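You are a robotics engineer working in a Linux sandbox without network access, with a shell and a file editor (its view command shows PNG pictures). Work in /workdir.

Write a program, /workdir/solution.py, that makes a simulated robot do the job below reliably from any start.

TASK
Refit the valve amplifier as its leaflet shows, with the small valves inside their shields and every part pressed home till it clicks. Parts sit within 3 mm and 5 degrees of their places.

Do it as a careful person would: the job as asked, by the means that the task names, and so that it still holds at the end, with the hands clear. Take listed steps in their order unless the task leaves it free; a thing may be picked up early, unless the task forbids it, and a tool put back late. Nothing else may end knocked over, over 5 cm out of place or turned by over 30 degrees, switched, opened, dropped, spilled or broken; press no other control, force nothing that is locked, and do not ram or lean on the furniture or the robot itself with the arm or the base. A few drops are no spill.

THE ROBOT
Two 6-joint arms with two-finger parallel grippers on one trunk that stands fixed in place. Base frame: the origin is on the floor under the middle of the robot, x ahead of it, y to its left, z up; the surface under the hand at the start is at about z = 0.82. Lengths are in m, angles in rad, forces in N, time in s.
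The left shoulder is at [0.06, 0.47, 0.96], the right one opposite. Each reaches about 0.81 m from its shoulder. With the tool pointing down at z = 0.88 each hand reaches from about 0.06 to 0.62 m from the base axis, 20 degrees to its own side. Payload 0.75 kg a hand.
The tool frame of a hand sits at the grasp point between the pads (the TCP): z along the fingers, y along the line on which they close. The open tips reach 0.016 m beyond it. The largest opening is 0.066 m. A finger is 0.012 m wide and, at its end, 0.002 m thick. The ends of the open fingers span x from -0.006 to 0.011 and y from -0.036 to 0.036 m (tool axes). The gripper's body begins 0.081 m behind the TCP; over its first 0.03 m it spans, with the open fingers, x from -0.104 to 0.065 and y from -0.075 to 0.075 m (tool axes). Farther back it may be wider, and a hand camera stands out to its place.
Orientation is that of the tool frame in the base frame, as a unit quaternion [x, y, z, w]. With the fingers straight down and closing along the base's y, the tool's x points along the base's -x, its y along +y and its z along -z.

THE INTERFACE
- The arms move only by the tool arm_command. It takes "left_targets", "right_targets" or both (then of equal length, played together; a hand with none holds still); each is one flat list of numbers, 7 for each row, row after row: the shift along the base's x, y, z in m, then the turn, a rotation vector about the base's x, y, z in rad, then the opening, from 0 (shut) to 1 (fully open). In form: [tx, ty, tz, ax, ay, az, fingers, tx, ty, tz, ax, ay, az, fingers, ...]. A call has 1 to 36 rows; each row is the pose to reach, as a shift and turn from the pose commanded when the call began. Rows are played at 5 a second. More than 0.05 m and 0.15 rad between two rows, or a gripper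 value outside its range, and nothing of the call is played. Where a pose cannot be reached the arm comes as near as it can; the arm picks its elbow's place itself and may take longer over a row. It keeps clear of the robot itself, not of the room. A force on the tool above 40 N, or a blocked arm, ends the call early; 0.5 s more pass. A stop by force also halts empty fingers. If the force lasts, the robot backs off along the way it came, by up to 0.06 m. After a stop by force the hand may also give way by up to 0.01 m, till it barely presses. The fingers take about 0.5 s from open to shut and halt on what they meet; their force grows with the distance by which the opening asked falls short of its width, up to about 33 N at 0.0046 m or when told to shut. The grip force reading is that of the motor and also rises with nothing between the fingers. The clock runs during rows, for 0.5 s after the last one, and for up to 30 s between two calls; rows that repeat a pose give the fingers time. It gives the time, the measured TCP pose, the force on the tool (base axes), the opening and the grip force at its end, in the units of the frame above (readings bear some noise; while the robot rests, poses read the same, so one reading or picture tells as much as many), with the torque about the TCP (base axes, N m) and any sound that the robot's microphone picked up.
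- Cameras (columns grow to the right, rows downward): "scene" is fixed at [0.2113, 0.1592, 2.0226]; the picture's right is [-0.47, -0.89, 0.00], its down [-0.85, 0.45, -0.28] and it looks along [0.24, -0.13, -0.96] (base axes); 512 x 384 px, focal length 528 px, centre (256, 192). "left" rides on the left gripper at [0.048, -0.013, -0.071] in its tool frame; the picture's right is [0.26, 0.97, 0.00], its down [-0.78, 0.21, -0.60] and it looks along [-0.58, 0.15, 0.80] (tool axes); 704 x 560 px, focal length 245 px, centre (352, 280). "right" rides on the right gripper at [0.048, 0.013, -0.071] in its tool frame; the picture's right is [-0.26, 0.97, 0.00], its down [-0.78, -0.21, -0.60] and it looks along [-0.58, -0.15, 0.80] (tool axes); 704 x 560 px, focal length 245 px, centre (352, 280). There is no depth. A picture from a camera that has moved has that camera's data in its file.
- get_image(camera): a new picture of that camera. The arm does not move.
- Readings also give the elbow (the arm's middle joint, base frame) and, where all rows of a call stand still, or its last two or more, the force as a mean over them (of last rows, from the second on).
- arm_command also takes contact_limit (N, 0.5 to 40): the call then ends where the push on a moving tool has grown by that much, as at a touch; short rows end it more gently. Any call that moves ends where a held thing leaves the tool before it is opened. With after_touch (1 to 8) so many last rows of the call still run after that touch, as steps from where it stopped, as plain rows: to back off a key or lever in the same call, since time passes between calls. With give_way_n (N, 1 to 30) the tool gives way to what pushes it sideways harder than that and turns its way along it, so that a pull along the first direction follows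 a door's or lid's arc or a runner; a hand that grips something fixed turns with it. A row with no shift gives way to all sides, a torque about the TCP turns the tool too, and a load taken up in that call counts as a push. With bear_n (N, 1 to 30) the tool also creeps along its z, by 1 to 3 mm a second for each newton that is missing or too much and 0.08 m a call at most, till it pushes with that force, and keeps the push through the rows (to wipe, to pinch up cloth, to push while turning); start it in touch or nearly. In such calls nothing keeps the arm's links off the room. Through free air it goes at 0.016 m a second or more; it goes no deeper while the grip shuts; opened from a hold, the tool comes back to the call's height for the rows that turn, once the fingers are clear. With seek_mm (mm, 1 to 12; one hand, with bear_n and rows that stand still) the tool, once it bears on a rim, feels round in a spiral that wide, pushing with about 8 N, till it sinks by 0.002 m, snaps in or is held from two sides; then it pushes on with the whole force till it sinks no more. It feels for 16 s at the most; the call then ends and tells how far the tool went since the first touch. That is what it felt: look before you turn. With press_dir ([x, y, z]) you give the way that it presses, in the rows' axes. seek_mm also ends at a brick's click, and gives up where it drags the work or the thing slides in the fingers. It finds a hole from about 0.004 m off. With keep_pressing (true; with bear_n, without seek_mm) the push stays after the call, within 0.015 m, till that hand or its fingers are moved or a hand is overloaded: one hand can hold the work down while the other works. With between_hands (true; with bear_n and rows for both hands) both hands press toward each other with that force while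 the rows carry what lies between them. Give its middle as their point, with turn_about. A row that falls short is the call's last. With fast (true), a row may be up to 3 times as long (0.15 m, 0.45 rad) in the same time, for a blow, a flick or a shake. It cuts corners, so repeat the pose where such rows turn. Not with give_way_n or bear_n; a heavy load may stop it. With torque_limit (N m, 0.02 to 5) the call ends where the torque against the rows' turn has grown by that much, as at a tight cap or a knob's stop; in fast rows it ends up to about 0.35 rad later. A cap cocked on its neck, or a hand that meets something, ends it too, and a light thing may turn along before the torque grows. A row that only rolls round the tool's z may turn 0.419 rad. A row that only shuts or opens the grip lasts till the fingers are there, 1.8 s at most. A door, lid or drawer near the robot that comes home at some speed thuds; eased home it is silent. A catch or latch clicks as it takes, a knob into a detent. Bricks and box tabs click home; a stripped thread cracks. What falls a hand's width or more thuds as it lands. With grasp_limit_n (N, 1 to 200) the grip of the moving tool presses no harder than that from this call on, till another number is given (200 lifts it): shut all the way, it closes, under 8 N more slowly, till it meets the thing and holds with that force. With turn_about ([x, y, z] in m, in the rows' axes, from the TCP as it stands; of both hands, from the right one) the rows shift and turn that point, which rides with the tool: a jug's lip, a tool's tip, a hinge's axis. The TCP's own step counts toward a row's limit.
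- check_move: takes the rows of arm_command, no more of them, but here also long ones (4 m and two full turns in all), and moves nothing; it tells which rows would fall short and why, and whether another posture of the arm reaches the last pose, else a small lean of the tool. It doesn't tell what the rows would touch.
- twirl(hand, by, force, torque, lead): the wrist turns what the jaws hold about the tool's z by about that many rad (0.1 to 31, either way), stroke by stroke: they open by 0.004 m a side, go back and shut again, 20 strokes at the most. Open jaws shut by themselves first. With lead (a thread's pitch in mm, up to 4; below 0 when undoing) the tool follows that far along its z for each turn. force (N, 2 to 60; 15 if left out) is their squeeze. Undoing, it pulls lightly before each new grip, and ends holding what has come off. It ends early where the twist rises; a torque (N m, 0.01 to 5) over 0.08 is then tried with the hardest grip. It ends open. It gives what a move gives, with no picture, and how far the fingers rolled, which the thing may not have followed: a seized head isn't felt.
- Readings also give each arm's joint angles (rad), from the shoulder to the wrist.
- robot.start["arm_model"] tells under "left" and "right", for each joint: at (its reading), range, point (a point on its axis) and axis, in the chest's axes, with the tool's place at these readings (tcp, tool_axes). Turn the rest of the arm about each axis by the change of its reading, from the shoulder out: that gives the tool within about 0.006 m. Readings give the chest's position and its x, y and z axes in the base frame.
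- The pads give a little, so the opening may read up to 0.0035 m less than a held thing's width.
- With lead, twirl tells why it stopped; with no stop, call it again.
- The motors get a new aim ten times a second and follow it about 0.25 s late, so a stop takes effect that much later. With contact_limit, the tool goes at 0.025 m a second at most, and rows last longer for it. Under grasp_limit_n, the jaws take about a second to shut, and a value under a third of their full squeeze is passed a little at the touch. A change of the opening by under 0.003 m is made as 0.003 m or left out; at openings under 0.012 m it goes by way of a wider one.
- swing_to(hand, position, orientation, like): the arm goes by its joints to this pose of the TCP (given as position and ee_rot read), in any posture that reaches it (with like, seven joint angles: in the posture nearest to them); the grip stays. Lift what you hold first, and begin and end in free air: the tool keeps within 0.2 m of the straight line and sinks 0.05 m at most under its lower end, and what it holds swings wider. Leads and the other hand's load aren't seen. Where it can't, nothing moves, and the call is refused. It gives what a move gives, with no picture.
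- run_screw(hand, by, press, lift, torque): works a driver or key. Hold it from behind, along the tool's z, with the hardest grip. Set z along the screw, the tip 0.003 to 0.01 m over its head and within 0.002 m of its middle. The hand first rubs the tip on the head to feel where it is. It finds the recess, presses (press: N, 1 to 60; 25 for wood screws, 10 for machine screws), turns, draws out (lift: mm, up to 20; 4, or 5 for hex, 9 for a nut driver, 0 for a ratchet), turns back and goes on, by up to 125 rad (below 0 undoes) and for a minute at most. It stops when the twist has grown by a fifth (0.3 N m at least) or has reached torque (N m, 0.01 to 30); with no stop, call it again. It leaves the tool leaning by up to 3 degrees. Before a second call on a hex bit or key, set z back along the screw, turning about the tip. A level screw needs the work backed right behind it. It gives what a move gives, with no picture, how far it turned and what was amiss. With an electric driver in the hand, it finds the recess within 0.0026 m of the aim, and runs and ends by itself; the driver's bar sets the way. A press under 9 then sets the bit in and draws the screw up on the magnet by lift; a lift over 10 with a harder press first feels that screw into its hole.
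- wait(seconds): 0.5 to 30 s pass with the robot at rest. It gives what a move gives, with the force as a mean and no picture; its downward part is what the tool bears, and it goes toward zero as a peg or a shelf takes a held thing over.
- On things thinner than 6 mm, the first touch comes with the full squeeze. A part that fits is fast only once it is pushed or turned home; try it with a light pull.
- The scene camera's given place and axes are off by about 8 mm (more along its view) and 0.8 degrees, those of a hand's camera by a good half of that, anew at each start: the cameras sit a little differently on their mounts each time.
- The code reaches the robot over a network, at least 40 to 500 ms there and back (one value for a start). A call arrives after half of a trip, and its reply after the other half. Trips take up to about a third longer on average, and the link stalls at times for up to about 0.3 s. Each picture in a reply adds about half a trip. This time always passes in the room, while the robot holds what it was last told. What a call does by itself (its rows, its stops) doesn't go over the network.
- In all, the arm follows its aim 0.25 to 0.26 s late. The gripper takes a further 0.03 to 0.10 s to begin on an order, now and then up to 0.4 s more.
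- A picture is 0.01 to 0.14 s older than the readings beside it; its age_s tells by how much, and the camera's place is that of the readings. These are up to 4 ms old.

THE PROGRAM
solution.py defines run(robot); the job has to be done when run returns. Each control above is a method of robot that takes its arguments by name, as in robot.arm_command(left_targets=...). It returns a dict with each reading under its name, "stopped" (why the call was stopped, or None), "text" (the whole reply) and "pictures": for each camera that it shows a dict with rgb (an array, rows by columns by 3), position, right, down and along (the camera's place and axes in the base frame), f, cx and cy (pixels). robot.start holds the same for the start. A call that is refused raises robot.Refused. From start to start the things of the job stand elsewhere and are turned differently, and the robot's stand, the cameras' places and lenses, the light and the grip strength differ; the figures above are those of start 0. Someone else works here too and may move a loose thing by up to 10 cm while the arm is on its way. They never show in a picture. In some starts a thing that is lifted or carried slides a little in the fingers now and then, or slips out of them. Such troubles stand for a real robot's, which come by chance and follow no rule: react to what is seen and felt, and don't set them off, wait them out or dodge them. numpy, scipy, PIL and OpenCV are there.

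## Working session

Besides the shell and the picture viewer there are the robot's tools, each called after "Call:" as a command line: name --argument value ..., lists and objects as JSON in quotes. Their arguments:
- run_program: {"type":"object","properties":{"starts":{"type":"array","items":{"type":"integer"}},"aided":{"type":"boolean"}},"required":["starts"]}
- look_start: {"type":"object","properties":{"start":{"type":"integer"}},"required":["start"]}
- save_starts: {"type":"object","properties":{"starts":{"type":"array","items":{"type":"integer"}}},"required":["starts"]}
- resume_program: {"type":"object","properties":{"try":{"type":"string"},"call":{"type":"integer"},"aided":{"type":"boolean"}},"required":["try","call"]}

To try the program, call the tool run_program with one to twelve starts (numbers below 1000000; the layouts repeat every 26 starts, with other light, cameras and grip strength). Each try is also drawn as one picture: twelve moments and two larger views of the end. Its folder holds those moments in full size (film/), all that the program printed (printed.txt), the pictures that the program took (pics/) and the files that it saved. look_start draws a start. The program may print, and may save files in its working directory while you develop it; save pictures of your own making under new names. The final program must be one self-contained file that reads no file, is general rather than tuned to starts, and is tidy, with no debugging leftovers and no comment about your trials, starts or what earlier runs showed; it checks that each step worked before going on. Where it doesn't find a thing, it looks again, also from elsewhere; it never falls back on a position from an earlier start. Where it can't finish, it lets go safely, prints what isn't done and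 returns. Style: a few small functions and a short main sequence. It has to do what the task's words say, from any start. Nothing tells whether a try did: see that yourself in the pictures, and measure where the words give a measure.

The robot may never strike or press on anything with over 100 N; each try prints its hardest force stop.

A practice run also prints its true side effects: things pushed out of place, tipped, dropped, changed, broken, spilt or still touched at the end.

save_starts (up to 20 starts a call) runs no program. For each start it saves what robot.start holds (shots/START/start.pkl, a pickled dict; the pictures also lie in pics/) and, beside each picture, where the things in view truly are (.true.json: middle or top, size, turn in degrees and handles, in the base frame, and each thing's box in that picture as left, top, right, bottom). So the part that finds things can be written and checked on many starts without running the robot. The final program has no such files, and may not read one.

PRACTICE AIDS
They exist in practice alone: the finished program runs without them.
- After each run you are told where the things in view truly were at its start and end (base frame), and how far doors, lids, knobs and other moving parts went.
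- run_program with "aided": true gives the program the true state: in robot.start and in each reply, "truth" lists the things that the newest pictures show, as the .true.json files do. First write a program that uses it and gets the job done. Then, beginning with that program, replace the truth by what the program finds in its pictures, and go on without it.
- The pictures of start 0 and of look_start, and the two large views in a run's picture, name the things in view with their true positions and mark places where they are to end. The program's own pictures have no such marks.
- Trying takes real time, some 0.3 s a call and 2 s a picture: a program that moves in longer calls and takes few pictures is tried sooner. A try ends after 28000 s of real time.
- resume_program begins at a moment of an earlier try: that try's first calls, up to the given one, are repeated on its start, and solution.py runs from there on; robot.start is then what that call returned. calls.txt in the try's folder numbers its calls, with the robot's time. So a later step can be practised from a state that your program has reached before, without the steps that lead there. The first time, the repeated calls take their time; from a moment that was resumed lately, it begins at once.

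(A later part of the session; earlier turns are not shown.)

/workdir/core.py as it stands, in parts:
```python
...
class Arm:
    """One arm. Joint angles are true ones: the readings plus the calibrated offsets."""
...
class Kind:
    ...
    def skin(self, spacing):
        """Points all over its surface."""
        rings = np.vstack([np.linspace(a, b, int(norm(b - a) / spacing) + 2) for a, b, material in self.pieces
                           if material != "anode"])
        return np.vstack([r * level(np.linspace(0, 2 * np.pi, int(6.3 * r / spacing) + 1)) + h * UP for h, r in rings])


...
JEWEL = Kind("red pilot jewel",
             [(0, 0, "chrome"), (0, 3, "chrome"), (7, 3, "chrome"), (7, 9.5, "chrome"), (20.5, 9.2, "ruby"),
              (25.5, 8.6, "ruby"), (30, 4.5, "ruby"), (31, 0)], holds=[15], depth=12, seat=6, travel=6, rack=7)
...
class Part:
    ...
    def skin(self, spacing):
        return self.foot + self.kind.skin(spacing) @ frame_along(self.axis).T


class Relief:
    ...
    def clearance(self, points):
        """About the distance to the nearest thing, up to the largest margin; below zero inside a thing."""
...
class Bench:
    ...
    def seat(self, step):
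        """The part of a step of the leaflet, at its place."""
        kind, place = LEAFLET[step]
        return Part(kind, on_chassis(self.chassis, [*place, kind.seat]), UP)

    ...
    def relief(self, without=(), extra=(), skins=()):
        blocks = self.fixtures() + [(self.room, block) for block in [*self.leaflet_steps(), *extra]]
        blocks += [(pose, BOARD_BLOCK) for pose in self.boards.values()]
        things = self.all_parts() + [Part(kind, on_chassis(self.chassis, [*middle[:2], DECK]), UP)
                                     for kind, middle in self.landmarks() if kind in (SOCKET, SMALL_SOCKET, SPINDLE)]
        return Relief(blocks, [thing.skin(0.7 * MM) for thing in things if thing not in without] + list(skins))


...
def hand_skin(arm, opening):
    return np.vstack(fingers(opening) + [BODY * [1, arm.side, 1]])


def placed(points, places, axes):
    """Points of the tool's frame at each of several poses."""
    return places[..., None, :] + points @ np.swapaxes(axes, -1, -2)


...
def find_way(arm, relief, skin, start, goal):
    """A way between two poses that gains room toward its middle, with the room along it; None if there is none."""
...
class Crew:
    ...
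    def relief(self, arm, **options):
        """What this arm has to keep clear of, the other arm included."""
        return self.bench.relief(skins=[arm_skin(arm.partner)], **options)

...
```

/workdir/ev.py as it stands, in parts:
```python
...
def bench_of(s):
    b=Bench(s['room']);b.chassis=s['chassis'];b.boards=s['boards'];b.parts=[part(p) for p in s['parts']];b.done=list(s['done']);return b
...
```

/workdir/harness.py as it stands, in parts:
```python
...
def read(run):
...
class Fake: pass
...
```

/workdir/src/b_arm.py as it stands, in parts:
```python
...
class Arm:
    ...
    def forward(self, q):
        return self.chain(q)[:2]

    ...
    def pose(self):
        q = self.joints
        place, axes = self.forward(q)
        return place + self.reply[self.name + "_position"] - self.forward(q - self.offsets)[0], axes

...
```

```bash
cd /workdir && cat src/i_act.py; cat dev.py show.sh
```

```text
# ---------------------------------------------------------------- looking over the bench

# Blocks that cover anything that may stand beside the chassis, for when the parts' places are not known.
UNKNOWN = [(-330, 140, 140, 480, 112), (-330, 140, -480, -140, 85), (-330, -80, -140, 140, 85)]
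PLAIN, FAINT = 0.19, 0.11  # likeness of a part that is plainly there, and of one that may be


class Crew:
    """The two arms and what they know of the bench."""

    def __init__(self, robot):
        self.arms = [Arm(robot, "left"), Arm(robot, "right")]
        self.arms[0].partner, self.arms[1].partner = self.arms[::-1]
        self.bench = Bench(find_chassis(robot, self.arms))

    def relief(self, arm, **options):
        """What this arm has to keep clear of, the other arm included."""
        return self.bench.relief(skins=[arm_skin(arm.partner)], **options)

    def park(self, arm, **options):
        if abs(arm.joints - arm.rest).max() > 0.1:
            travel(arm, self.relief(arm, **options), arm.rest)

    def views_of(self, arm, points, count, distances, taken=(), unseen=(), extra=(), facing=UP):
        """Pictures of some points from an arm; unseen parts do not count as hiding them."""
        relief, sight = self.relief(arm, extra=extra), self.bench.relief(without=unseen)
        views = tour(arm, relief, choose_views(arm, relief, sight, points, count, distances, taken, facing))
        for view in views:
            view.study(self.bench)
        return views


def survey(crew, points, count, taken=()):
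    """Pictures of these points, each arm taking those on its side."""
    views = []
    for arm in crew.arms:
        own = points[(points[:, 1] - crew.bench.room[1] / 2) * arm.side < 0.03]
        if len(own):
            crew.park(arm.partner, extra=UNKNOWN)
            views += crew.views_of(arm, own, count, (0.16, 0.28), taken, crew.bench.parts, UNKNOWN)
    return views


def bench_points(bench, xs, ys):
    """Points just over the table, the boards and the deck, from a grid in mm round the chassis."""
    points = on_chassis(bench.room, MM * np.array(combinations(xs, ys, [0])).T)
    points[:, 2] = np.maximum(bench.relief(without=bench.parts).height(points) + 0.005, BOARD)
    return points[points[:, 2] < DECK + 0.01]


def take_stock(crew):
    """Finds the boards and all loose parts anew; looks wider and closer while any is missing."""
    bench = crew.bench
    beside = np.r_[np.arange(-455, -150, 50), np.arange(155, 460, 50)]
    views = survey(crew, bench_points(bench, np.arange(-170, 131, 50), beside), 8)
    bench.parts, bench.boards = [], {}
    for arm in crew.arms:
        bench.boards[arm.name] = find_board(views, bench, BOARD_HOLES[arm.name], bench.room[:2] + [-0.03, -0.3 * arm.side])
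    for view in views:
        view.study(bench)
    places = bench.room[:2] + np.array(combinations(np.arange(-0.38, 0.14, 0.005), np.arange(-0.62, 0.62, 0.005))).T
    for least, highest in ((PLAIN, BOARD), (0.16, DECK), (0.14, DECK), (FAINT, DECK)):
        missing = [kind for step, (kind, _) in enumerate(LEAFLET) if step not in bench.done]
        for part in bench.parts:
            missing.remove(part.kind)
        guesses = find_parts(views, bench, missing, places[bench.relief().height(places) < highest + MM], least)
        if not guesses or least == FAINT:
            return
        everywhere = bench_points(bench, np.arange(-350, 131, 40), np.arange(-560, 561, 40))
        views += survey(crew, everywhere, 4, views)
        views += survey(crew, np.array([guess.middle for guess, _ in guesses.values()]), 2, views)


def look_again(crew, arm, part, radius):
    """Sights a part from close by, within a radius of where it should be. Gives it and the views."""
    bench, views = crew.bench, []
    others = [other for other in bench.all_parts() if other is not part]
    ring = part.middle + max(radius - 0.01, part.kind.radius) * level(np.arange(6)) + 0.005 * UP
    points = np.vstack([part.foot, part.foot + part.kind.length * part.axis, ring])
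    crew.park(arm.partner)
    for _ in range(2):
        views += [view.without(others) for view in
                  crew.views_of(arm, points, 3, (0.11 + radius / 2, 0.21 + radius / 2), views, [part])]
        found, score = search(views, part.kind, bench.relief(without=[part]), places_round(part.middle, radius), [part.pose])
        if score > PLAIN - 0.04:
            break
    else:
        raise Trouble("the " + part.kind.name + " is not where it was")
    for extra_looks in range(3):
        found, margin = right_way_round(views, found)
        bench.parts[bench.parts.index(part)] = part = found
        if margin > 0.25 or extra_looks == 2:
            return part, views
        outward = np.array([-part.axis, part.axis])
        ends = part.middle + outward * (part.kind.length / 2 + 0.002)
        views += [view.without(others) for view in
                  crew.views_of(arm, ends, 2, (0.11, 0.2), views, [part], facing=unit(outward + 0.2 * UP))]


# ---------------------------------------------------------------- picking up and pushing

def holds_it(arm):
    return -6 * MM < arm.width - width_across(arm.held) < 2.5 * MM


def check_hold(arm):
    if not holds_it(arm):
        name, arm.held = arm.held.kind.name, None
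        raise Trouble("the " + name + " is not in the " + arm.name + " hand")


def last_look(crew, arm, part, views):
    """The part's pose as the hand sees it just before it takes it."""
    view = look(arm)
    view.study(crew.bench)
    view = view.without([other for other in crew.bench.all_parts() if other is not part])
    spreads = [0.002, 0.002, 0] + [0.06 * (abs(part.axis[2]) < 0.5)] * 2 + [0]
    pose, _ = fit([view] * 3 + views, part.kind, part.pose[None], spreads)
    colour, edge, area, length = evidence(view, part.kind, pose[None, :3], unit(pose[None, 3:]))[:, 0]
    if length > 60 and colour < 0 and edge < 0.04 * length:
        raise Trouble("the " + part.kind.name + " has moved")
    return part_at(part.kind, pose)


def pick(crew, arm, part, held, views):
    bench = crew.bench
    crew.park(arm.partner)
    holds = Holds(arm, bench.relief(without=[part]), [held], part, lift_from(part))
    arm.grip(holds.opening[0])
    travel(arm, crew.relief(arm), holds.q[0], short=0.03)
    seen = last_look(crew, arm, part, views)
    q = pose_near(arm, held, seen, holds.q[0])
    if not np.isfinite(q[0]) or norm(seen.middle - part.middle) > 0.005:
        raise Trouble("the " + part.kind.name + " is off its place")
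    arm.move(arm.between(arm.joints, q), 0.006)
    arm.settle(q, 1.2 * MM)
    arm.grip(0)
    arm.held = seen.within(*arm.pose)
    arm.held = part_at(part.kind, np.r_[arm.held.middle * [1, 0, 1], held.axis])
    if not holds_it(arm):
        arm.held = None
        arm.grip(holds.opening[0])
        raise Trouble("the fingers missed the " + part.kind.name)
    bench.parts.remove(part)
    arm.move(straight(arm, q, lift_from(part) * UP), 0.008)
    check_hold(arm)


def push(crew, arm, part, q, shift):
    """Shoves a part into the open with the shut fingers. Gives it where it should now be."""
    crew.park(arm.partner)
    arm.grip(0)
    travel(arm, crew.relief(arm), q)
    arm.settle(q, 1.5 * MM)
    moved = Part(part.kind, part.foot + shift - 3 * MM * unit(shift), part.axis)
    crew.bench.parts[crew.bench.parts.index(part)] = moved
    way = straight(arm, q, shift)
    arm.move(way[np.isfinite(way[:, 0])], 0.004)
    crew.park(arm)
    arm.grip(MAX_OPENING)
    return moved


# ---------------------------------------------------------------- setting down and pressing home

def two_views(crew, arm, target):
    """The hand's own picture of what it holds, and one from the other hand."""
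    place, axes = arm.pose
    held, views = arm.held.carried(place, axes), [look(arm)]
    views[0].study(crew.bench)
    points = np.vstack([held.foot, held.middle, target.foot + min(target.kind.travel + 0.006, 0.02) * UP])
    hand = [placed(points, place, axes) for points in fingers(arm.width + MM)]
    hand += [placed(MM * box_skin(*box) * [1, arm.side, 1], place, axes) for box in HAND_BOXES]
    return views + [view.without([], hand) for view in crew.views_of(arm.partner, points, 1, (0.15, 0.3), views)]


def sight_chassis(crew, views, arm):
    """Notes where the chassis is if it has moved; where the views do not show it, this arm looks for it."""
    bench = crew.bench
    pose, score = track_chassis(views, bench, 0)
    if score < 0.07:
        views = views + crew.views_of(arm, ring_tops(bench.chassis), 3, (0.2, 0.32), views)
        pose, score = track_chassis(views, bench, 0.12)
    if score < 0.07:
        raise Trouble("the chassis is not to be seen")
    if norm(ring_tops(pose) - ring_tops(bench.chassis)).max() > 3 * MM:
        bench.chassis = pose


def sight_held(crew, arm, target, at_chassis):
    """Finds how the held part sits in the hand, as seen against the chassis where it is over that."""
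    bench, views = crew.bench, two_views(crew, arm, target)
    if at_chassis:
        behind = [view.without(bench.parts + [arm.held.carried(*arm.pose)]) for view in views]
        sight_chassis(crew, behind, arm.partner)
        for view, bare in zip(views, behind):
            view.place = aligned(bare, bench, target.foot).place
    arm.held, _ = fit_held([view.without(bench.all_parts()) for view in views], arm.held, *arm.pose)


def hover(crew, arm, target_of, at_chassis):
    """Holds the part over its target, and sights both until they agree. Gives the joint angles for the target."""
    for _ in range(4):
        target = target_of()
        holds = Holds(arm, crew.bench.relief(), [arm.held], target, lift_from(target))
        if not np.isfinite(holds.cost[0]):
            raise Trouble("the " + target.kind.name + " cannot be put there as it is held")
        crew.park(arm.partner)
        travel(arm, crew.relief(arm), straight(arm, holds.q[0], lift_from(target) * UP)[-1])
        arm.grip(0)
        check_hold(arm)
        sight_held(crew, arm, target, at_chassis)
        q = pose_near(arm, arm.held, target_of(), holds.q[0])
        if arm.held.carried(*arm.pose).axis @ target.axis > 0.99 and norm(arm.forward(q)[0] - arm.forward(holds.q[0])[0]) < 0.008:
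            return q, holds.opening[0]
    raise Trouble("the " + target.kind.name + " does not stay put in the hand")


def go_to(arm, q, shift, step=0.006, tolerance=None):
    """Goes straight to the pose of q, shifted."""
    place, axes = arm.forward(q)
    goal = arm.inverse(place + shift, axes)
    if not np.isfinite(goal[0]):
        raise Trouble("the " + arm.name + " hand cannot reach")
    arm.move(arm.between(arm.joints, goal), step)
    if tolerance:
        arm.settle(goal, tolerance, arm.held.foot, np.array([1, 1, 0.4]))
    return goal


def let_go(crew, arm, opening):
    arm.held = None
    arm.grip(opening)
    crew.park(arm)


def set_down(crew, arm, target):
    q, opening = hover(crew, arm, lambda: target, False)
    go_to(arm, q, 0.004 * UP, tolerance=1.5 * MM)
    go_to(arm, q, -0.0015 * UP, 0.003)
    crew.bench.parts.append(target)
    let_go(crew, arm, opening)
    crew.park(arm.partner)
    return target


def bear_down(arm, q, point, forces, deepest):
    """Presses a point of the tool straight down from the pose of q, harder and harder until something clicks.
    Gives how far it sank."""
    place, axes = arm.forward(q)
    for force in (*forces, None):
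        sunk = (place + axes @ point - placed(point[None], *arm.pose)[0])[2]
        q = arm.inverse(place - max(sunk, 0) * UP, axes)
        if force is None or "snap" in arm.heard or sunk > deepest or not np.isfinite(q[0]):
            break
        aim = q + arm.sag(q) + arm.strain(q, place + axes @ point, -force * UP) + arm.friction(q) * [0, 0.8, 0, 0, 0, 0]
        if not arm.play(arm.paced(np.array([arm.aim, aim]), 0.006)):
            break
    return sunk


def ease_off(arm):
    aim = arm.joints + arm.sag(arm.joints)
    arm.play(arm.paced(np.array([arm.aim, aim]), 0.02) + [aim])


def try_entry(arm, q, aside):
    """Lowers the held part at an offset from its seat and presses. Tells whether it went in."""
    kind = arm.held.kind
    rim = min(kind.travel, 0.011)
    for height in np.linspace(kind.travel + 0.003, rim + 0.002, 1 if kind.travel == rim else 4):
        above = go_to(arm, q, aside + height * UP, tolerance=0.8 * MM if height > kind.travel else None)
        if (arm.pose[0] - arm.forward(above)[0])[2] > 0.005:
            return False
    above = go_to(arm, q, aside + rim * UP, 0.004)
    entered = bear_down(arm, above, arm.held.foot, (3, 6, 10, 14, 18), rim + 0.015) > 1.5 * MM
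    if entered:
        bear_down(arm, above, arm.held.foot, (22, 26, 30), rim + 0.015)
    ease_off(arm)
    return entered or "snap" in arm.heard


def press_on_top(crew, step):
    """Presses a part that stands in its socket home with the fingertips."""
    seat, relief = crew.bench.seat(step), crew.bench.relief()
    tip = Part(seat.kind, seat.foot + (seat.kind.length + 0.014) * UP, UP)
    helds = [Part(seat.kind, PAD_MIDDLE + 0.016 * UP, rot_y(angle) @ -UP) for angle in np.arange(-0.9, 0.91, 0.15)]
    places, axes = (values.reshape(-1, *values.shape[2:]) for values in tool_poses(helds, tip, SPINS))
    rated = [hand_cost(arm, relief, places, axes, [(np.full(len(places), 0.005), 0)], -0.016 * UP) for arm in crew.arms]
    side, choice = np.unravel_index(np.argmin([cost + 3 * axes[:, 2, 2] for _, _, cost in rated]), (2, len(places)))
    arm, q = crew.arms[side], rated[side][0][choice]
    crew.park(arm.partner)
    arm.grip(0.005)
    travel(arm, crew.relief(arm), q)
    arm.settle(q, 1.2 * MM)
    arm.heard = ""
    bear_down(arm, go_to(arm, q, -0.006 * UP), PAD_MIDDLE + 0.016 * UP, (3, 6, 10, 14, 18, 22, 26, 30, 33), 0.012)
    ease_off(arm)
    go_to(arm, q, 0.005 * UP)
    crew.park(arm)
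    return "snap" in arm.heard


def stands_in_seat(crew, arm, step):
    """Whether the held part is seen to be well into its place."""
    seat = crew.bench.seat(step)
    views = [view.without(crew.bench.parts) for view in two_views(crew, arm, seat)]
    poses = seat.pose + np.outer([0, 0.004, 0.008, 0.012], np.r_[UP, 0, 0, 0])
    pose, score = fit(views, seat.kind, poses, [0.0015, 0.0015, 0.003, 0.03, 0.03, 0])
    gap = part_at(seat.kind, pose).foot - seat.foot
    return score > 0.08 and norm(gap[:2]) < 0.004 and gap[2] < min(seat.kind.travel - 0.003, 0.008)


def seat_part(crew, arm, step):
    """Puts the held part into its place and presses it home."""
    bench, kind = crew.bench, arm.held.kind
    for aside in (np.zeros(3), np.zeros(3), *(1.8 * MM * level(np.arange(5) * 2.513))):
        q, opening = hover(crew, arm, lambda: bench.seat(step), True)
        arm.heard = ""
        if try_entry(arm, q, aside) and ("snap" in arm.heard or stands_in_seat(crew, arm, step)):
            clicked = "snap" in arm.heard
            bench.done.append(step)
            let_go(crew, arm, opening)
            crew.park(arm.partner)
            if not (clicked or press_on_top(crew, step) or press_on_top(crew, step)):
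                bench.silent.append(step)
                raise Trouble("the " + kind.name + " did not click")
            return
        go_to(arm, q, aside + (kind.travel + 0.004) * UP)
    raise Trouble("the " + kind.name + " does not go in")


def inspect(crew):
    """Looks over the chassis, and strikes off the steps whose parts are not in their places."""
    bench = crew.bench
    points = np.array([on_chassis(bench.chassis, middle) + kind.length / 2 * UP for kind, middle in bench.landmarks()])
    views = survey(crew, points, 3)
    sight_chassis(crew, views, crew.arms[0])
    for step in sorted(bench.done, reverse=True):
        covered = any(later > step and np.all(LEAFLET[later][1] == LEAFLET[step][1]) for later in bench.done)
        if not covered and not is_seated(views, bench, step):
            bench.done.remove(step)


# ---------------------------------------------------------------- the job

def fit_part(crew, step):
    """Brings a part to the place of this step: pushed free and set down on the way as often as it takes."""
    bench, arms, kind = crew.bench, crew.arms, LEAFLET[step][0]
    parts = [part for part in bench.parts if part.kind is kind]
    if not parts:
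        raise Trouble("no " + kind.name + " was found")
    part, radius = min(parts, key=lambda part: grip_cost(arms, bench.relief(without=[part]), part)), 0.02
    for _ in range(6):
        part, views = look_again(crew, arms[int(part.middle[1] < 0)], part, radius)
        awkward = grip_cost(arms, bench.relief(without=[part]), part)
        cost, arm, q, shift = plan_push(arms, bench, part) if awkward > 4 else (np.inf, None, None, None)
        if cost + 1 < awkward:
            part, radius = push(crew, arm, part, q, shift), 0.06
            continue
        goal = bench.seat(step)
        cost, arm, held, target = plan_move(arms, bench, part, goal)
        if not np.isfinite(cost):
            raise Trouble("the " + kind.name + " cannot be gripped where it is")
        pick(crew, arm, part, held, views)
        if target is goal:
            return seat_part(crew, arm, step)
        part, radius = set_down(crew, arm, target), 0.02
    raise Trouble("the " + kind.name + " does not come nearer its place")


def empty_hands(crew):
    """Sets down whatever is held, on the free table, and parks both arms."""
    for arm in sorted(crew.arms, key=lambda arm: arm.held is not None):
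        if arm.held and holds_it(arm):
            relief = crew.bench.relief()
            set_down(crew, arm, min(stopovers(crew.bench, relief, arm.held.kind),
                                    key=lambda pose: Holds(arm, relief, [arm.held], pose, 0.012).cost[0]))
        arm.held = None
        crew.park(arm)
        arm.grip(MAX_OPENING)


def steps_left(bench):
    return [step for step in range(len(LEAFLET)) if step not in bench.done]


def work(crew):
    """Does the steps that are left, from a fresh look at everything."""
    if crew.bench.done:
        inspect(crew)
    while steps_left(crew.bench):
        take_stock(crew)
        for step in steps_left(crew.bench):
            fit_part(crew, step)
        inspect(crew)


def run(robot):
    crew = Crew(robot)
    for _ in range(10):
        try:
            empty_hands(crew)
            work(crew)
            break
        except (Trouble, robot.Refused) as trouble:
            print("Trouble:", trouble)
    empty_hands(crew)
    for step in steps_left(crew.bench):
        print("Not done: step", step + 1, "-", LEAFLET[step][0].name)
"""development wrapper: logs what the steps found, beside the truth where aided"""
from harness import *
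import core,resource,traceback
from core import MM,UP,norm,unit
def run(robot,main=None):
    R=Logged(robot);st=which_start();S=Fake();S.crew=None;S.al=[];S.way=[];S.fits=[];S.seated=[];S.miss='';S.depth=0;log=open('steps.txt','w');t0=time.time()
    def say(*a): print(f"[{R.n} p{R.np} t{R.state['clock'] if R.state else 0:.0f} c{time.process_time():.0f}]"+' '*S.depth,*a,file=log,flush=True)
    def rel(p): return np.round((p-[*S.crew.bench.room[:2],.82])*1000,1)
    def true(kind,mid):
        T=[t for t in (R.truth or []) if t['name']==kind.name and 'centre' in t]
        if not T: return ''
        e=min(((mid-to_mine(t['centre'],S.crew.bench.room,cy(st)),t['tilt']) for t in T),key=lambda x:norm(x[0]));return f' err {np.round(e[0]*1000,1)} truetilt {e[1]}'
    def P(p): return f"{p.kind.name} {rel(p.middle)} tilt {np.degrees(np.arccos(np.clip(p.axis[2],-1,1))):.0f} head {np.degrees(core.heading(p.axis)):.0f}"
    def H(h): return f"held foot {np.round(h.foot*1000,1)} ang {np.degrees(np.arctan2(h.axis[0],-h.axis[2])):.1f}"
    def save(tag,**k):
        c=S.crew;b=c.bench;D=lambda p:p and (p.kind.name,p.foot,p.axis)
        R.note('state',tag=tag,**k,arms={a.name:(a.offsets,a.mount,a.aim,a.slack,a.opening,D(a.held)) for a in c.arms},room=b.room,chassis=b.chassis,boards=b.boards,parts=[D(p) for p in b.parts],done=list(b.done))
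    def wrap(name,before=None,after=None,nest=0):
        f=getattr(core,name)
        def g(*a,**k):
            if before: before(*a,**k)
            S.depth+=nest
            try: r=f(*a,**k)
            except core.Trouble as e:
                if nest and not getattr(e,'said',0): e.said=1;say('TROUBLE',name,e)
                raise
            finally: S.depth-=nest
            if after: after(r,*a,**k)
            return r
        setattr(core,name,g)
    init=core.Crew.__init__
    def crew(s,robot):
        init(s,robot);S.crew=s;R.note('cal',c=s.bench.room,cal={a.name:(a.offsets,a.mount) for a in s.arms});say('chassis',s.bench.room)
    core.Crew.__init__=crew;S.init=lambda c:setattr(S,'crew',c)
    wrap('calibrate',after=lambda r,*a:say('calibrate',r))
    wrap('fit_part',lambda c,s:(save('step'),say('STEP',s+1,core.LEAFLET[s][0].name)),nest=1)
    wrap('empty_hands',lambda c:save('empty'),nest=1)
    wrap('take_stock',lambda c:say('take_stock'),lambda r,c:(save('stock'),say('boards',{k:np.r_[rel(np.r_[v[:2],.82])[:2],np.degrees(v[2]).round()] for k,v in c.bench.boards.items()}),say('; '.join(P(p).replace(' tilt 0 head 0','').replace('-based valve','') for p in c.bench.parts))),1)
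    wrap('find_parts',after=lambda r,*a:r and say('missing',[(P(g),round(s,2)) for g,s in r.values()]))
    wrap('search',after=lambda r,*a:setattr(S,'score',r[1]))
    wrap('look_again',after=lambda r,*a:(save('look',part=(r[0].kind.name,r[0].foot,r[0].axis),count=len(r[1])),shot('look',r[1],[r[0]],r[0].middle,.03+r[0].kind.length/3),say('look',P(r[0]),f'{S.score:.2f}',len(r[1]),'way',*S.way,true(r[0].kind,r[0].middle)),S.way.clear()))
    wrap('last_look',after=lambda r,c,a,p,v:setattr(S,'ll',f'last {np.round((r.middle-p.middle)*1000,1)}'))
    wrap('plan_push',after=lambda r,*a:say('plan_push',round(r[0],1),r[1] and (r[1].name,r[3]*1000)))
    wrap('plan_move',after=lambda r,*a:say('plan',round(r[0],1),r[1].name,H(r[2]),'to',P(r[3])))
    wrap('pick',after=lambda r,c,a,*k:say('picked',f'w {a.width*1000:.1f}',H(a.held),S.miss,S.ll))
    wrap('track_chassis',after=lambda r,v,b,s:setattr(S,'ch',S.ch+f'ch {np.round((r[0]-b.room)*[1000,1000,57],1)} {r[1]:.2f} '))
    S.ch=''
    def fh(r,v,h,pl,ax):
        S.hv=v;m=r[0].carried(pl,ax);say('held',*S.al,np.round(ax@(r[0].foot-h.foot)*1000,1),f'turn {np.degrees(np.arccos(min(1,r[0].axis@h.axis))):.1f} s {r[1]:.2f} tilt {np.degrees(np.arccos(np.clip(m.axis[2],-1,1))):.1f}',true(h.kind,m.middle),S.ch);S.al.clear();S.ch=''
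    wrap('fit_held',after=fh)
    def shot(tag,views,things,aim,half=.06):
        ims=[overlay(v,things,aim,half) for v in views[:4]];cv2.imwrite(f'ov_{R.n:03d}_{tag}.jpg',np.hstack(ims))
    S.shot=shot
    def sh(r,c,a,t,at):
        h=a.held.carried(*a.pose);b=c.bench
        marks=[core.Part(k,core.on_chassis(b.chassis,[*m[:2],k.seat]),UP) for k,m in b.landmarks()]
        shot('held',S.hv,[h]+marks,h.foot+h.axis*min(.02,h.kind.length/2),.055)
        R.note('hover',arm=a.name,pose=a.pose,held=(h.kind.name,a.held.foot,a.held.axis),chassis=b.chassis,at=at,target=(t.kind.name,t.foot,t.axis))
    wrap('sight_held',after=sh)
    wrap('aligned',after=lambda r,v,*a:S.al.append(np.round((r.place-v.place)*1000,1)))
    wrap('right_way_round',after=lambda r,v,p:S.way.append(f"{r[1]*np.sign(r[0].axis@p.axis):.2f}"))
    wrap('stands_in_seat',after=lambda r,*a:say('stands_in_seat',r))
    wrap('fit',after=lambda r,*a:S.fits.append(round(float(r[1]),2)))
    wrap('is_seated',after=lambda r,v,b,s:S.seated.append(f"{s+1}:{S.fits[-2]}/{S.fits[-1]}"+'' if r else f"{s+1}:GONE {S.fits[-2]}/{S.fits[-1]}"))
    wrap('inspect',lambda c:S.seated.clear(),lambda r,c:say('inspect',*S.seated))
    settle=core.Arm.settle
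    def s2(a,q,tol,point=np.zeros(3),w=np.ones(3)):
        n=R.n;settle(a,q,tol,point,w);p,A=a.forward(q);p2,A2=a.pose;m=(p2+A2@point-p-A@point)*1000
        S.miss=f"settle {R.n-n}x {np.round(m,1)} {np.degrees(norm(core.rotvec(A@A2.T))):.1f}d"
    core.Arm.settle=s2
    wrap('bear_down',after=lambda r,a,q,p,f,d:(f[0]==3 or R.n>S.nb) and (say('bear',f[-1],f'sunk {r*1000:.1f}',a.reply[a.name+'_force'],a.heard,S.miss*(f[0]==3)),setattr(S,'nb',R.n)))
    wrap('try_entry',after=lambda r,a,q,s:r or say('no entry',s*1000))
    wrap('set_down',after=lambda r,*a:say('set down'))
    wrap('press_on_top',after=lambda r,*a:say('press_on_top',r))
    play=core.Arm.play
    def p2(a,*x,**k):
        old=a.heard;r=play(a,*x,**k);h=a.heard[len(old):].replace('heard: snap','')
        if h or not r: say('!!',a.name,h,(not r) and a.stop[:90])
        return r
    core.Arm.play=p2
    try: (main(R,S) if main else core.run(R))
    except Exception as e: print('EXC',repr(e)[:200]);say(traceback.format_exc(limit=-3))
    print(f"calls {R.n} pics {R.np} cpu {time.process_time():.0f} real {time.time()-t0:.0f} MB {resource.getrusage(0).ru_maxrss//1024}")
# show.sh run from to : compact log lines between call numbers
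awk -v a=${2:-0} -v b=${3:-99999} '{n=substr($1,2)+0} /^\[/{on=(n>=a&&n<=b)} on' runs/$1/steps.txt | sed -E 's/^\[([0-9]+) p[0-9]+ t[0-9]+ c[0-9]+\] */\1 /; s/ +/ /g; s/\[ /[/g; s/ \]/]/g; s/-based valve//g; s/ tilt 0 head 0//; s/truetilt/tt/; s/held foot/hf/; s/red pilot //g; s/valve shield/shield/g; s/blue capacitor/cap/g' | cut -c1-${4:-200}
```

```bash
cd /workdir && bash show.sh 018_start5 380 640 230 | head -70; cat harness.py ev.py | head -120
```

```text
382 look shield [-2. -211.4 31.9] tilt 90 head -83 0.36 5 way 0.19 0.47 err [-0.8 -0.4 -0.1] tt 89
382 plan 4.9 right hf [44.1 0. 32.] ang -60.0 to shield [-9.2 49.1 74.3]
394 picked w 26.7 hf [44.1 -0. 32.4] ang -60.0 settle 6x [-0.1 -0.5 -0.] 0.4d last [-0. 0.4 0.]
400 held [0.1 0.6 0.2] [-0.6 0.2 -0.3] [4.4 2.2 -1.] turn 3.2 s 0.17 tilt 2.9 err [-1.4 2.1 -2.] tt 3 ch [0.1 -0. 0.3] 0.16 
410 bear 18 sunk 13.6 [-0.9, -1.3, 19.0] heard: snap settle 0x [-0.3 -0.4 -0.5] 0.3d
414 STEP 9 jewel
420 look jewel [-0.8 -358.9 26.5] 0.36 3 way inf err [0.5 1. 0.5] tt 0
420 plan 12.2 right hf [-7.1 0. 23.5] ang 40.0 to jewel [-190. 175.8 9.5] tilt 90 head -135
432 picked w 17.5 hf [-7.9 0. 23.5] ang 40.0 settle 6x [0.3 -0.5 0.6] 0.3d last [-0.5 -0.5 0.]
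438 held [0.4 0.9 -0.7] turn 2.7 s 0.23 tilt 87.1 err [-1. -0.9 -3.8] tt 90 
444 set down
450 look jewel [-189. 176. 9.5] tilt 90 head -138 0.30 3 way 1.19 err [-0.2 -0.1 -0.5] tt 90
450 plan 5.1 left hf [16.6 0. 17.1] ang -70.0 to jewel [-58.6 108.8 61.5]
457 picked w 17.8 hf [16.6 0. 16.1] ang -70.0 settle 1x [-0. 0.7 -0.8] 0.2d last [-0.6 0.2 0.]
463 held [-0.1 0. -0.2] [0.2 -0. -0.] [1.6 0.1 -0.3] turn 1.2 s 0.14 tilt 1.4 err [-0.7 -0.8 -2.1] tt 1 ch [-0.5 0.7 -0.5] 0.14 
470 bear 18 sunk 7.6 [0.1, -2.1, 19.0] settle 0x [-0.1 -0.7 0.7] 0.3d
473 bear 30 sunk 8.3 [-2.8, 4.0, 30.5] 
477 stands_in_seat True
479 !! left heard: pop False
487 bear 33 sunk 19.5 [-3.5, 2.9, 4.8] settle 1x [0.2 -0.4 -0.3] 0.1d
490 press_on_top False
497 bear 33 sunk 27.6 [1.0, -2.3, 3.0] settle 1x [-0.4 -0.3 0.6] 0.2d
500 press_on_top False
500 TROUBLE fit_part the jewel did not click
515 inspect 9:GONE -0.08/0.16 8:0.19/0.04 7:0.22/0.07 4:0.2/0.06 3:0.19/0.03 2:0.41/0.08 1:0.14/0.11
515 take_stock
549 missing [('jewel [103.5 -542.9 9.5] tilt 90 head -129', np.float64(0.06))]
571 missing [('jewel [-380.9 77.7 9.5] tilt 90 head 100', np.float64(0.16))]
595 missing [('jewel [-384. 77. 9.5] tilt 90 head 84', np.float64(0.12))]
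617 boards {'left': array([-38.4, 277.4, 7.]), 'right': array([-30.5, -287.2, -0.])}
617 brown knob [-130.2 -369.3 9.] tilt 180 head 0; brown knob [-114.4 -279.2 12.] tilt 90 head -170; cream knob [-86.6 -157.4 9.] tilt 180 head 0; jewel [-373.2 -279.8 9.5] tilt 90 head -156
617 STEP 9 jewel
630 TROUBLE fit_part the jewel is not where it was
import os
os.environ['OPENBLAS_NUM_THREADS']='1'
import pickle,time,json,glob,numpy as np,cv2
cv2.setNumThreads(1)
np.set_printoptions(precision=2,suppress=True,linewidth=170)
class Logged:
    """wraps the robot and writes each call to log.pkl"""
    def __init__(s,robot): s._r=robot;s.start=robot.start;s.Refused=robot.Refused;s.f=open('log.pkl','wb');s.n=0;s.np=0;s.truth=robot.start.get('truth');s.state=None
    def note(s,kind,**k): pickle.dump(dict(kind=kind,n=s.n,np=s.np,**k),s.f);s.f.flush()
    def __getattr__(s,name):
        def call(**k):
            s.n+=1;r=getattr(s._r,name)(**k);d={a:b for a,b in r.items() if a!='pictures'}
            if 'clock' in r: s.state={a:b for a,b in d.items() if a not in('truth','text')}
            if r.get('pictures'): s.np+=1;d['pic']={a:b for a,b in r['pictures'][k['camera']].items() if a!='rgb'};d['state']=s.state
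            if r.get('truth'): s.truth=r['truth']
            s.note(name,args=k,r=d);return r
        return call
def read(run):
    L=[];f=open(f'/workdir/runs/{run}/log.pkl','rb')
    try:
        while 1:L.append(pickle.load(f))
    except (EOFError,pickle.UnpicklingError): pass
    F=[x for x in sorted(glob.glob(f'/workdir/runs/{run}/pics/*.png'),key=lambda x:int(x.split('/')[-1].split('_')[0])) if '/000_' not in x]
    G=[e for e in L if e['kind']=='get_image']
    if len(F)>len(G) and not F[0].split('/')[-1].startswith('00'): F=F[len(F)-len(G):]
    for e,x in zip(G,F): e['file']=x
    return L
def rgb(e): return np.ascontiguousarray(cv2.imread(e['file'])[:,:,::-1])
def things(start):
    T={}
    for c in ['scene','left','right']:
        for t in json.load(open(f'/workdir/shots/{start%26}/pics/000_{c}.true.json'))['things']:
            if 'size' in t: T[(t['name'],tuple(t['centre']))]=t
    return list(T.values())
def which_start(): return int(os.getcwd().split('start')[-1].split('_')[0])
class Fake: pass
def calib(run,L):
    R=pickle.load(open('/workdir/v/recal.pkl','rb')) if os.path.exists('/workdir/v/recal.pkl') else {}
    return R.get(run) or [e for e in L if e['kind']=='cal'][-1]
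def views(run):
    """calibrated cameras of a run"""
    import core
    L=read(run);cal=calib(run,L);out=[]
    for i,e in enumerate(L):
        if e['kind']!='get_image' or 'file' not in e: continue
        h=e['args']['camera'];P=dict(e['r']['pic'],rgb=rgb(e));cam=core.Camera.of(P);r=Fake();r.start=e['r']['state'];arms={}
        for n in('left','right'):
            a=arms[n]=core.Arm(r,n);a.offsets,a.mount=cal['cal'][n]
        raw=cam
        if h!='scene': a=arms[h];cam=a.true_camera(cam,a.joints-a.offsets,a.offsets,a.mount)
        tag=L[i+1]['tag'] if i+1<len(L) and L[i+1]['kind']=='tag' else None
        out.append(dict(cam=cam,raw=raw,h=h,arms=arms,tag=tag,file=e['file'],n=e['n'],c=cal['c']))
    return out
def to_mine(p,c,cy):
    import core
    return core.on_chassis(c,np.array(p)-[.58,cy,0])
CY={2:.095,3:-.105,9:-.055,12:-.055,13:-.105,14:-.105,17:-.105,19:.045,22:-.105,23:-.055,25:-.105}
def cy(st): return CY.get(st%26,-.005)
def aim_view(cam,p,half,size=300,up=(0,0,1)):
    """virtual camera looking at p, covering +-half metres"""
    import core
    z=core.unit(p-cam.place);x=core.unit(np.cross(z,up));y=np.cross(z,x);g=np.linspace(-half,half,size)
    return cam.sample(cam.rgb,p+g[None,:,None]*x+g[:,None,None]*y)[:,:,::-1].copy()
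def myviews(run):
    import core
    V=views(run);st=int(run.split('start')[1]);import pickle
    for v in V:
        if v['h']=='scene': continue
        a=v['arms'][v['h']];p,A=a.pose;c=v['cam']
        eye=core.Camera(A.T@(c.place-p),A.T@c.axes,c.focal,c.rgb);v['eye']=eye
        v['view']=core.View(c,core.hand_mask(eye,a.width+.001))
    return V
def overlay(cam,things,aim,half,size=360):
    """a picture turned to face a point, with the outlines of things"""
    import core
    z=core.unit(aim-cam.place);x=core.unit(np.cross(z,(0,0,1)));y=np.cross(z,x);d=core.norm(aim-cam.place)
    im=(255*(aim_view(cam,aim,half,size)/255.)**.7).astype(np.uint8);v=core.Camera(cam.place,np.array([x,y,z]).T,d/half*(size-1)/2,im)
    for k,t in enumerate(things):
        pts=core.appearance(t.kind)[0];s=cam.place-t.middle
        w=int(round(np.arccos(np.clip(core.unit(s)@t.axis,-1,1))/np.pi*45));a=core.unit(np.cross(t.axis,s))
        for u in v.pixel(t.foot+pts[w][96:192]@np.array([np.cross(a,t.axis),a,t.axis])):
            if abs(u).max()<2000: cv2.circle(im,(int(u[0]*16),int(u[1]*16)),12,(0,255,0) if k==0 else (255,0,255),-1,cv2.LINE_AA,4)
    return im
"""events of a dev run, with their views rebuilt"""
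from harness import *
import core
from core import *
KINDS={k.name:k for k,_ in LEAFLET}
def part(d): return d and Part(KINDS[d[0]],d[1],d[2])
def bench_of(s):
    b=Bench(s['room']);b.chassis=s['chassis'];b.boards=s['boards'];b.parts=[part(p) for p in s['parts']];b.done=list(s['done']);return b
def view_of(e,cal,bench):
    h=e['args']['camera'];cam=Camera.of(dict(e['r']['pic'],rgb=rgb(e)));r=Fake();r.start=e['r']['state'];a=Arm(r,h);a.offsets,a.mount=cal[h]
    c=a.true_camera(cam,a.joints-a.offsets,a.offsets,a.mount);p,A=a.pose
    v=View(c,hand_mask(Camera(A.T@(c.place-p),A.T@c.axes,c.focal,c.rgb),a.width+MM));v.study(bench);v.arm=a;return v
def events(run,want=lambda tag,kind:True):
    L=read(run);st=int(run.split('start')[1].split('_')[0]);cal=[e for e in L if e['kind']=='cal'][-1]['cal'];pics=[];truth=None;last=None;mark=0
    for e in L:
        if e.get('r',{}).get('truth'): truth=e['r']['truth']
        if e['kind']=='get_image': pics.append(e)
        if e['kind']=='state':
            if e['tag']=='look':
                b=bench_of(e);old=bench_of(last).parts
                new=[p for p in b.parts if not any(norm(p.pose-o.pose)<1e-9 for o in old)]
                p=new[-1] if len(new)==1 else b.parts[-1]
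                if 'part' in e: p=part(e['part'])
                if want('look',p.kind):
                    n=e.get('count') or (7 if len(pics)-mark>=7 and all(x['n']>e['n']-16 for x in pics[-7:]) else 3)
                    others=[o for o in b.all_parts() if norm(o.pose-p.pose)>1e-9]
                    yield dict(tag='look',n=e['n'],part=p,bench=b,others=others,views=[view_of(x,cal,b).without(others) for x in pics[-n:]],true=true_of(truth,p,b,st))
            last=e;mark=len(pics)
        if e['kind']=='hover':
            h=part(e['held']);b=bench_of(last);b.chassis=e['chassis'];p=h.carried(*e['pose'])
            same=[o for o in b.parts if o.kind is h.kind];b.parts=[o for o in b.parts if o.kind is not h.kind]
            if want('held',h.kind):
                V=[view_of(x,cal,b) for x in pics[-e.get('count',2):]];a=V[0].arm;place,axes=e['pose']
                hand=[placed(q,place,axes) for q in fingers(a.width+MM)]+[placed(MM*box_skin(*box)*[1,a.side,1],place,axes) for box in HAND_BOXES]
                V=[v if v.arm.name==a.name else v.without([],hand) for v in V]
                yield dict(tag='held',n=e['n'],part=p,held=h,pose=e['pose'],bench=b,raw=V,views=[v.without(b.all_parts()) for v in V],true=true_of(truth,p,b,st))
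            mark=len(pics)
```

```bash
cd /workdir && cat > t.py <<'E'
from harness import *
import core,sys
run=sys.argv[1];a,b=int(sys.argv[2]),int(sys.argv[3]);h=sys.argv[4]
L=read(run)
for e in L:
    if a<=e['n']<=b and 'r' in e:
        r=e['r'];k=e['args']
        if e['kind']=='get_image':
            T=[(t['name'][:12],np.round(np.array(t['centre'])*1000,1),t.get('tilt')) for t in r.get('truth',[]) if len(sys.argv)>5 and sys.argv[5] in t['name'] and 'centre' in t]
            print(e['n'],'img',k['camera'],e.get('file','')[-14:],T);continue
        who=k.get('hand') or ('left' if 'left_targets' in k else 'right')
        heard=[l[:60] for l in r['text'].splitlines() if l.startswith('heard')]
        print(e['n'],e['kind'][:5],who,len(k.get(who+'_targets',[]))//7,np.round(np.array(r[who+'_position'])*1000,1),np.delete(r[who+'_joint angles'],2),np.array(r[who+'_force']),round(r[who+'_grip_width']*1000,1),heard,(r['stopped'] or '')[:70])
E
python t.py 018_start5 463 482 left jewel; ls runs/018_start5 | grep ov_4[5-9]
```

```text
463 img right /515_right.png [('red pilot je', array([523., 104., 902.]), 1)]
464 arm_c left 4 [510.3  93.5 900.2] [ 1.02  0.92  1.07 -1.26  1.39  1.97] [-1.5  0.9  1.7] 17.5 [] 
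465 arm_c left 3 [510.5  93.7 897.2] [ 1.02  0.93  1.07 -1.26  1.39  1.97] [-0.4  0.2  1.2] 17.5 [] 
466 arm_c left 1 [510.5  92.5 895. ] [ 1.02  0.93  1.07 -1.25  1.38  1.97] [ 1.  -2.6  1.5] 17.5 [] 
467 arm_c left 2 [510.   93.1 889.8] [ 1.02  0.94  1.07 -1.25  1.38  1.98] [-0.7  1.8  4.3] 17.5 [] 
468 arm_c left 3 [510.5  93.  889.3] [ 1.02  0.94  1.07 -1.26  1.38  1.99] [-1.6  1.1 11.4] 17.5 [] 
469 arm_c left 2 [510.8  92.8 889. ] [ 1.02  0.94  1.07 -1.27  1.38  1.99] [-2.3  2.6 15. ] 17.5 [] 
470 arm_c left 2 [510.8  92.6 888.8] [ 1.02  0.94  1.07 -1.27  1.38  1.99] [ 0.1 -2.1 19. ] 17.5 [] 
471 arm_c left 2 [510.7  92.5 888.2] [ 1.02  0.94  1.07 -1.26  1.38  2.  ] [-5.1  6.  23.9] 17.5 [] 
472 arm_c left 2 [510.8  92.5 888.1] [ 1.02  0.95  1.07 -1.26  1.38  2.  ] [-5.2  8.4 27.8] 17.5 [] 
473 arm_c left 2 [510.8  92.4 888.1] [ 1.02  0.95  1.07 -1.26  1.38  2.  ] [-2.8  4.  30.5] 17.5 [] 
474 arm_c left 5 [510.7  92.7 888.6] [ 1.02  0.95  1.07 -1.27  1.38  2.  ] [-3.4  5.1  0.2] 17.5 [] 
475 img left s/527_left.png [('red pilot je', array([522., 103., 882.]), 0)]
476 arm_c right 11 [ 482.5    1.9 1076.1] [ 0.76  0.55  0.9   0.29  1.   -0.06] [ 3.6  3.  -0.9] 27.7 [] 
477 img right /529_right.png [('red pilot je', array([522., 103., 882.]), 0)]
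478 arm_c left 2 [510.7  92.7 888.6] [ 1.02  0.95  1.07 -1.27  1.38  2.  ] [-2.9  4.6  1. ] 27.7 ['heard: snap'] 
479 arm_c left 34 [ 303.6  512.8 1102.4] [-0.18 -0.44  1.86  0.    1.6  -0.17] [ 3.5 -0.8  2.4] 27.7 ['heard: pop'] 
480 arm_c right 19 [ 304.4 -505.6 1102. ] [-0.2  -0.44  1.87  0.07  1.59 -0.19] [4.6 0.5 2.8] 27.7 [] 
481 arm_c left 2 [ 302.4  512.6 1102.4] [-0.18 -0.44  1.86  0.01  1.61 -0.17] [ 2.2 -2.   1.2] 5.3 [] 
482 arm_c left 18 [519.5 103.5 929. ] [ 0.68  0.65  1.06 -0.01  1.12 -0.02] [-8.   6.8 -1.5] 5.3 [] 
ov_450_look.jpg
ov_463_held.jpg
```

```bash
cd /workdir && cat > t2.py <<'E'
from harness import *
import core,sys
run=sys.argv[1];n=int(sys.argv[2]);m=int(sys.argv[3])
L=read(run)
for e in L:
    if e['n']==n and e['kind']=='arm_command':
        k=e['args'];rows=np.array(k.get('left_targets') or k['right_targets']).reshape(-1,7)
        print(np.c_[rows[:m,:3]*1000,np.degrees(rows[:m,3:6])].round(1)); print(e['r']['text'][:900])
E
python t2.py 018_start5 479 14; python mont.py v/m.png 3 runs/018_start5/pics/527_left.png runs/018_start5/pics/529_right.png runs/018_start5/ov_463_held.jpg; cat mont.py
```

```text
[[ 0.3 -1.6  7.8 -0.8 -0.7 -0. ]
 [ 2.   3.2  9.9 -0.4 -0.1  0.4]
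 [ 4.1 10.2  9.9  0.4  0.9  1. ]
 [ 6.6 17.1 12.5  0.9  1.8  1.6]
 [ 9.  24.  15.8  1.3  2.8  2.2]
 [11.3 31.  19.   1.6  3.7  2.8]
 [13.5 38.  22.3  2.   4.7  3.4]
 [15.5 45.1 25.5  2.4  5.7  4. ]
 [17.4 52.2 28.7  2.7  6.7  4.6]
 [19.1 59.4 31.9  3.   7.7  5.1]
 [20.8 66.6 35.   3.3  8.7  5.6]
 [22.2 73.8 38.2  3.6  9.8  6.2]
 [23.6 81.1 41.4  3.9 10.8  6.7]
 [24.7 88.4 44.5  4.1 11.9  7.1]]
clock: 1089.4
left_position: [0.3036, 0.5128, 1.1024]
left_ee_rot: [-0.002, 0.998, 0.008, 0.058]
left_force: [3.5, -0.8, 2.4]
left_wrist_torque: [0.07, -0.04, 0.11]
left_grip_width: 0.0277
left_gripper_force: 0.0
left_joint angles: [-0.178, -0.436, 0.0, 1.861, 0.003, 1.599, -0.173]
left_elbow: [-0.012, 0.4569, 1.257]
right_position: [0.4824, 0.0019, 1.076]
right_ee_rot: [-0.341, 0.866, 0.25, 0.266]
right_force: [3.3, 2.8, -0.4]
right_wrist_torque: [0.04, -0.08, 0.05]
right_grip_width: 0.0277
right_gripper_force: 0.1
right_joint angles: [0.764, 0.546, 0.0, 0.901, 0.293, 1.0, -0.056]
right_elbow: [0.2091, -0.3271, 1.1851]
left joints allow a turn about the tool's z of: [2.793, -3.142]
chest position: [0.0001, 0.0, 0.9599]
chest axes: [[1.0, 0.0, 0.0], [0.0, 1.0, 0.0], [0.0, 0.0, 1.0]]
heard: pop
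import sys,cv2,numpy as np
def mont(ims,cols,out):
    h=max(i.shape[0] for i in ims);w=max(i.shape[1] for i in ims)
    rows=(len(ims)+cols-1)//cols
    M=np.zeros((rows*h,cols*w,3),np.uint8)
    for k,i in enumerate(ims):
        M[k//cols*h:k//cols*h+i.shape[0],k%cols*w:k%cols*w+i.shape[1]]=i
    cv2.imwrite(out,M)
if __name__=='__main__':
    mont([cv2.imread(f) for f in sys.argv[3:]],int(sys.argv[2]),sys.argv[1])
```

View /workdir/runs/018_start5/pics/529_right.png

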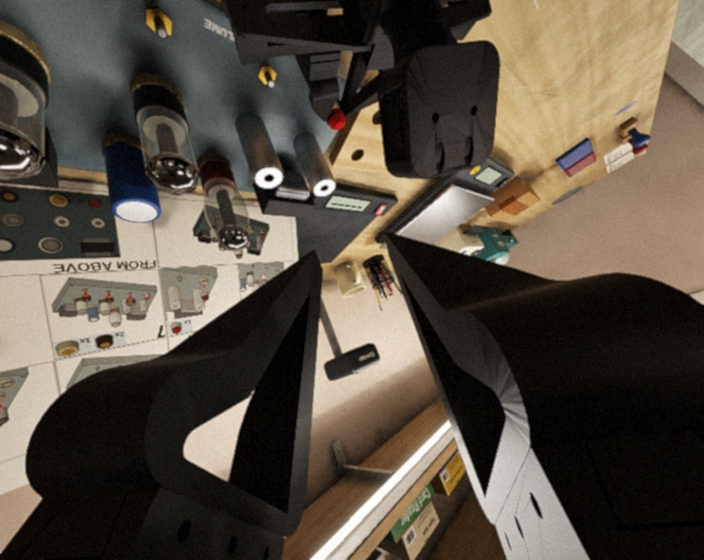

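```bash
cd /workdir && cat > t3.py <<'E'
from ev import *
import sys
L=read('018_start5')
s=[e for e in L if e['kind']=='state' and e['n']<=478][-1];b=bench_of(s);h=[e for e in L if e['kind']=='hover' and e['n']<=478][-1];b.chassis=h['chassis']
b.parts=[p for p in b.parts if p.kind is not JEWEL];b.done.append(8)
e=[e for e in L if e['n']==478 and 'r' in e][0];r=Fake();r.start=e['r']
a=Arm(r,'left');a.offsets,a.mount=s['arms']['left'][:2]
rel=b.relief();skin=hand_skin(a,a.width);P=placed(skin,*a.forward(a.joints));c=rel.clearance(P)
print(a.pose[0],a.forward(a.joints)[0],b.seat(8).middle,a.pose[1].round(2))
for i in np.argsort(c)[:8]: print(skin[i]*1000,P[i]*1000,c[i]*1000)
w,room=find_way(a,rel,skin,a.joints,a.rest);print(room[:20]*1000)
E
python t3.py
```

```text
[0.51 0.1  0.89] [0.51 0.1  0.89] [0.52 0.1  0.88] [[-0.31 -0.5   0.81]
 [-0.18  0.87  0.47]
 [-0.94  0.   -0.35]]
[ 2.5  13.85 16.  ] [514.7  116.34 877.15] 2.0
[ 9.   13.85 16.  ] [512.71 115.21 871.07] 2.0
[-5.   13.85 12.  ] [513.75 115.79 885.58] 2.0
[ 2.5  13.85 12.  ] [511.45 114.48 878.56] 2.0
[ 9.   16.35 16.  ] [511.47 117.37 871.07] 4.0
[ 2.5  16.35 16.  ] [513.45 118.51 877.15] 4.0
[10.   13.85 12.  ] [509.16 113.17 871.54] 4.0
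[-4.   13.85 16.  ] [516.69 117.48 883.23] 4.0
[ 2.    2.    4.    4.    6.73  7.   12.   12.   19.45 19.45 12.   11.37 14.23 17.56 20.   20.   20.   20.   20.   20.  ]
```

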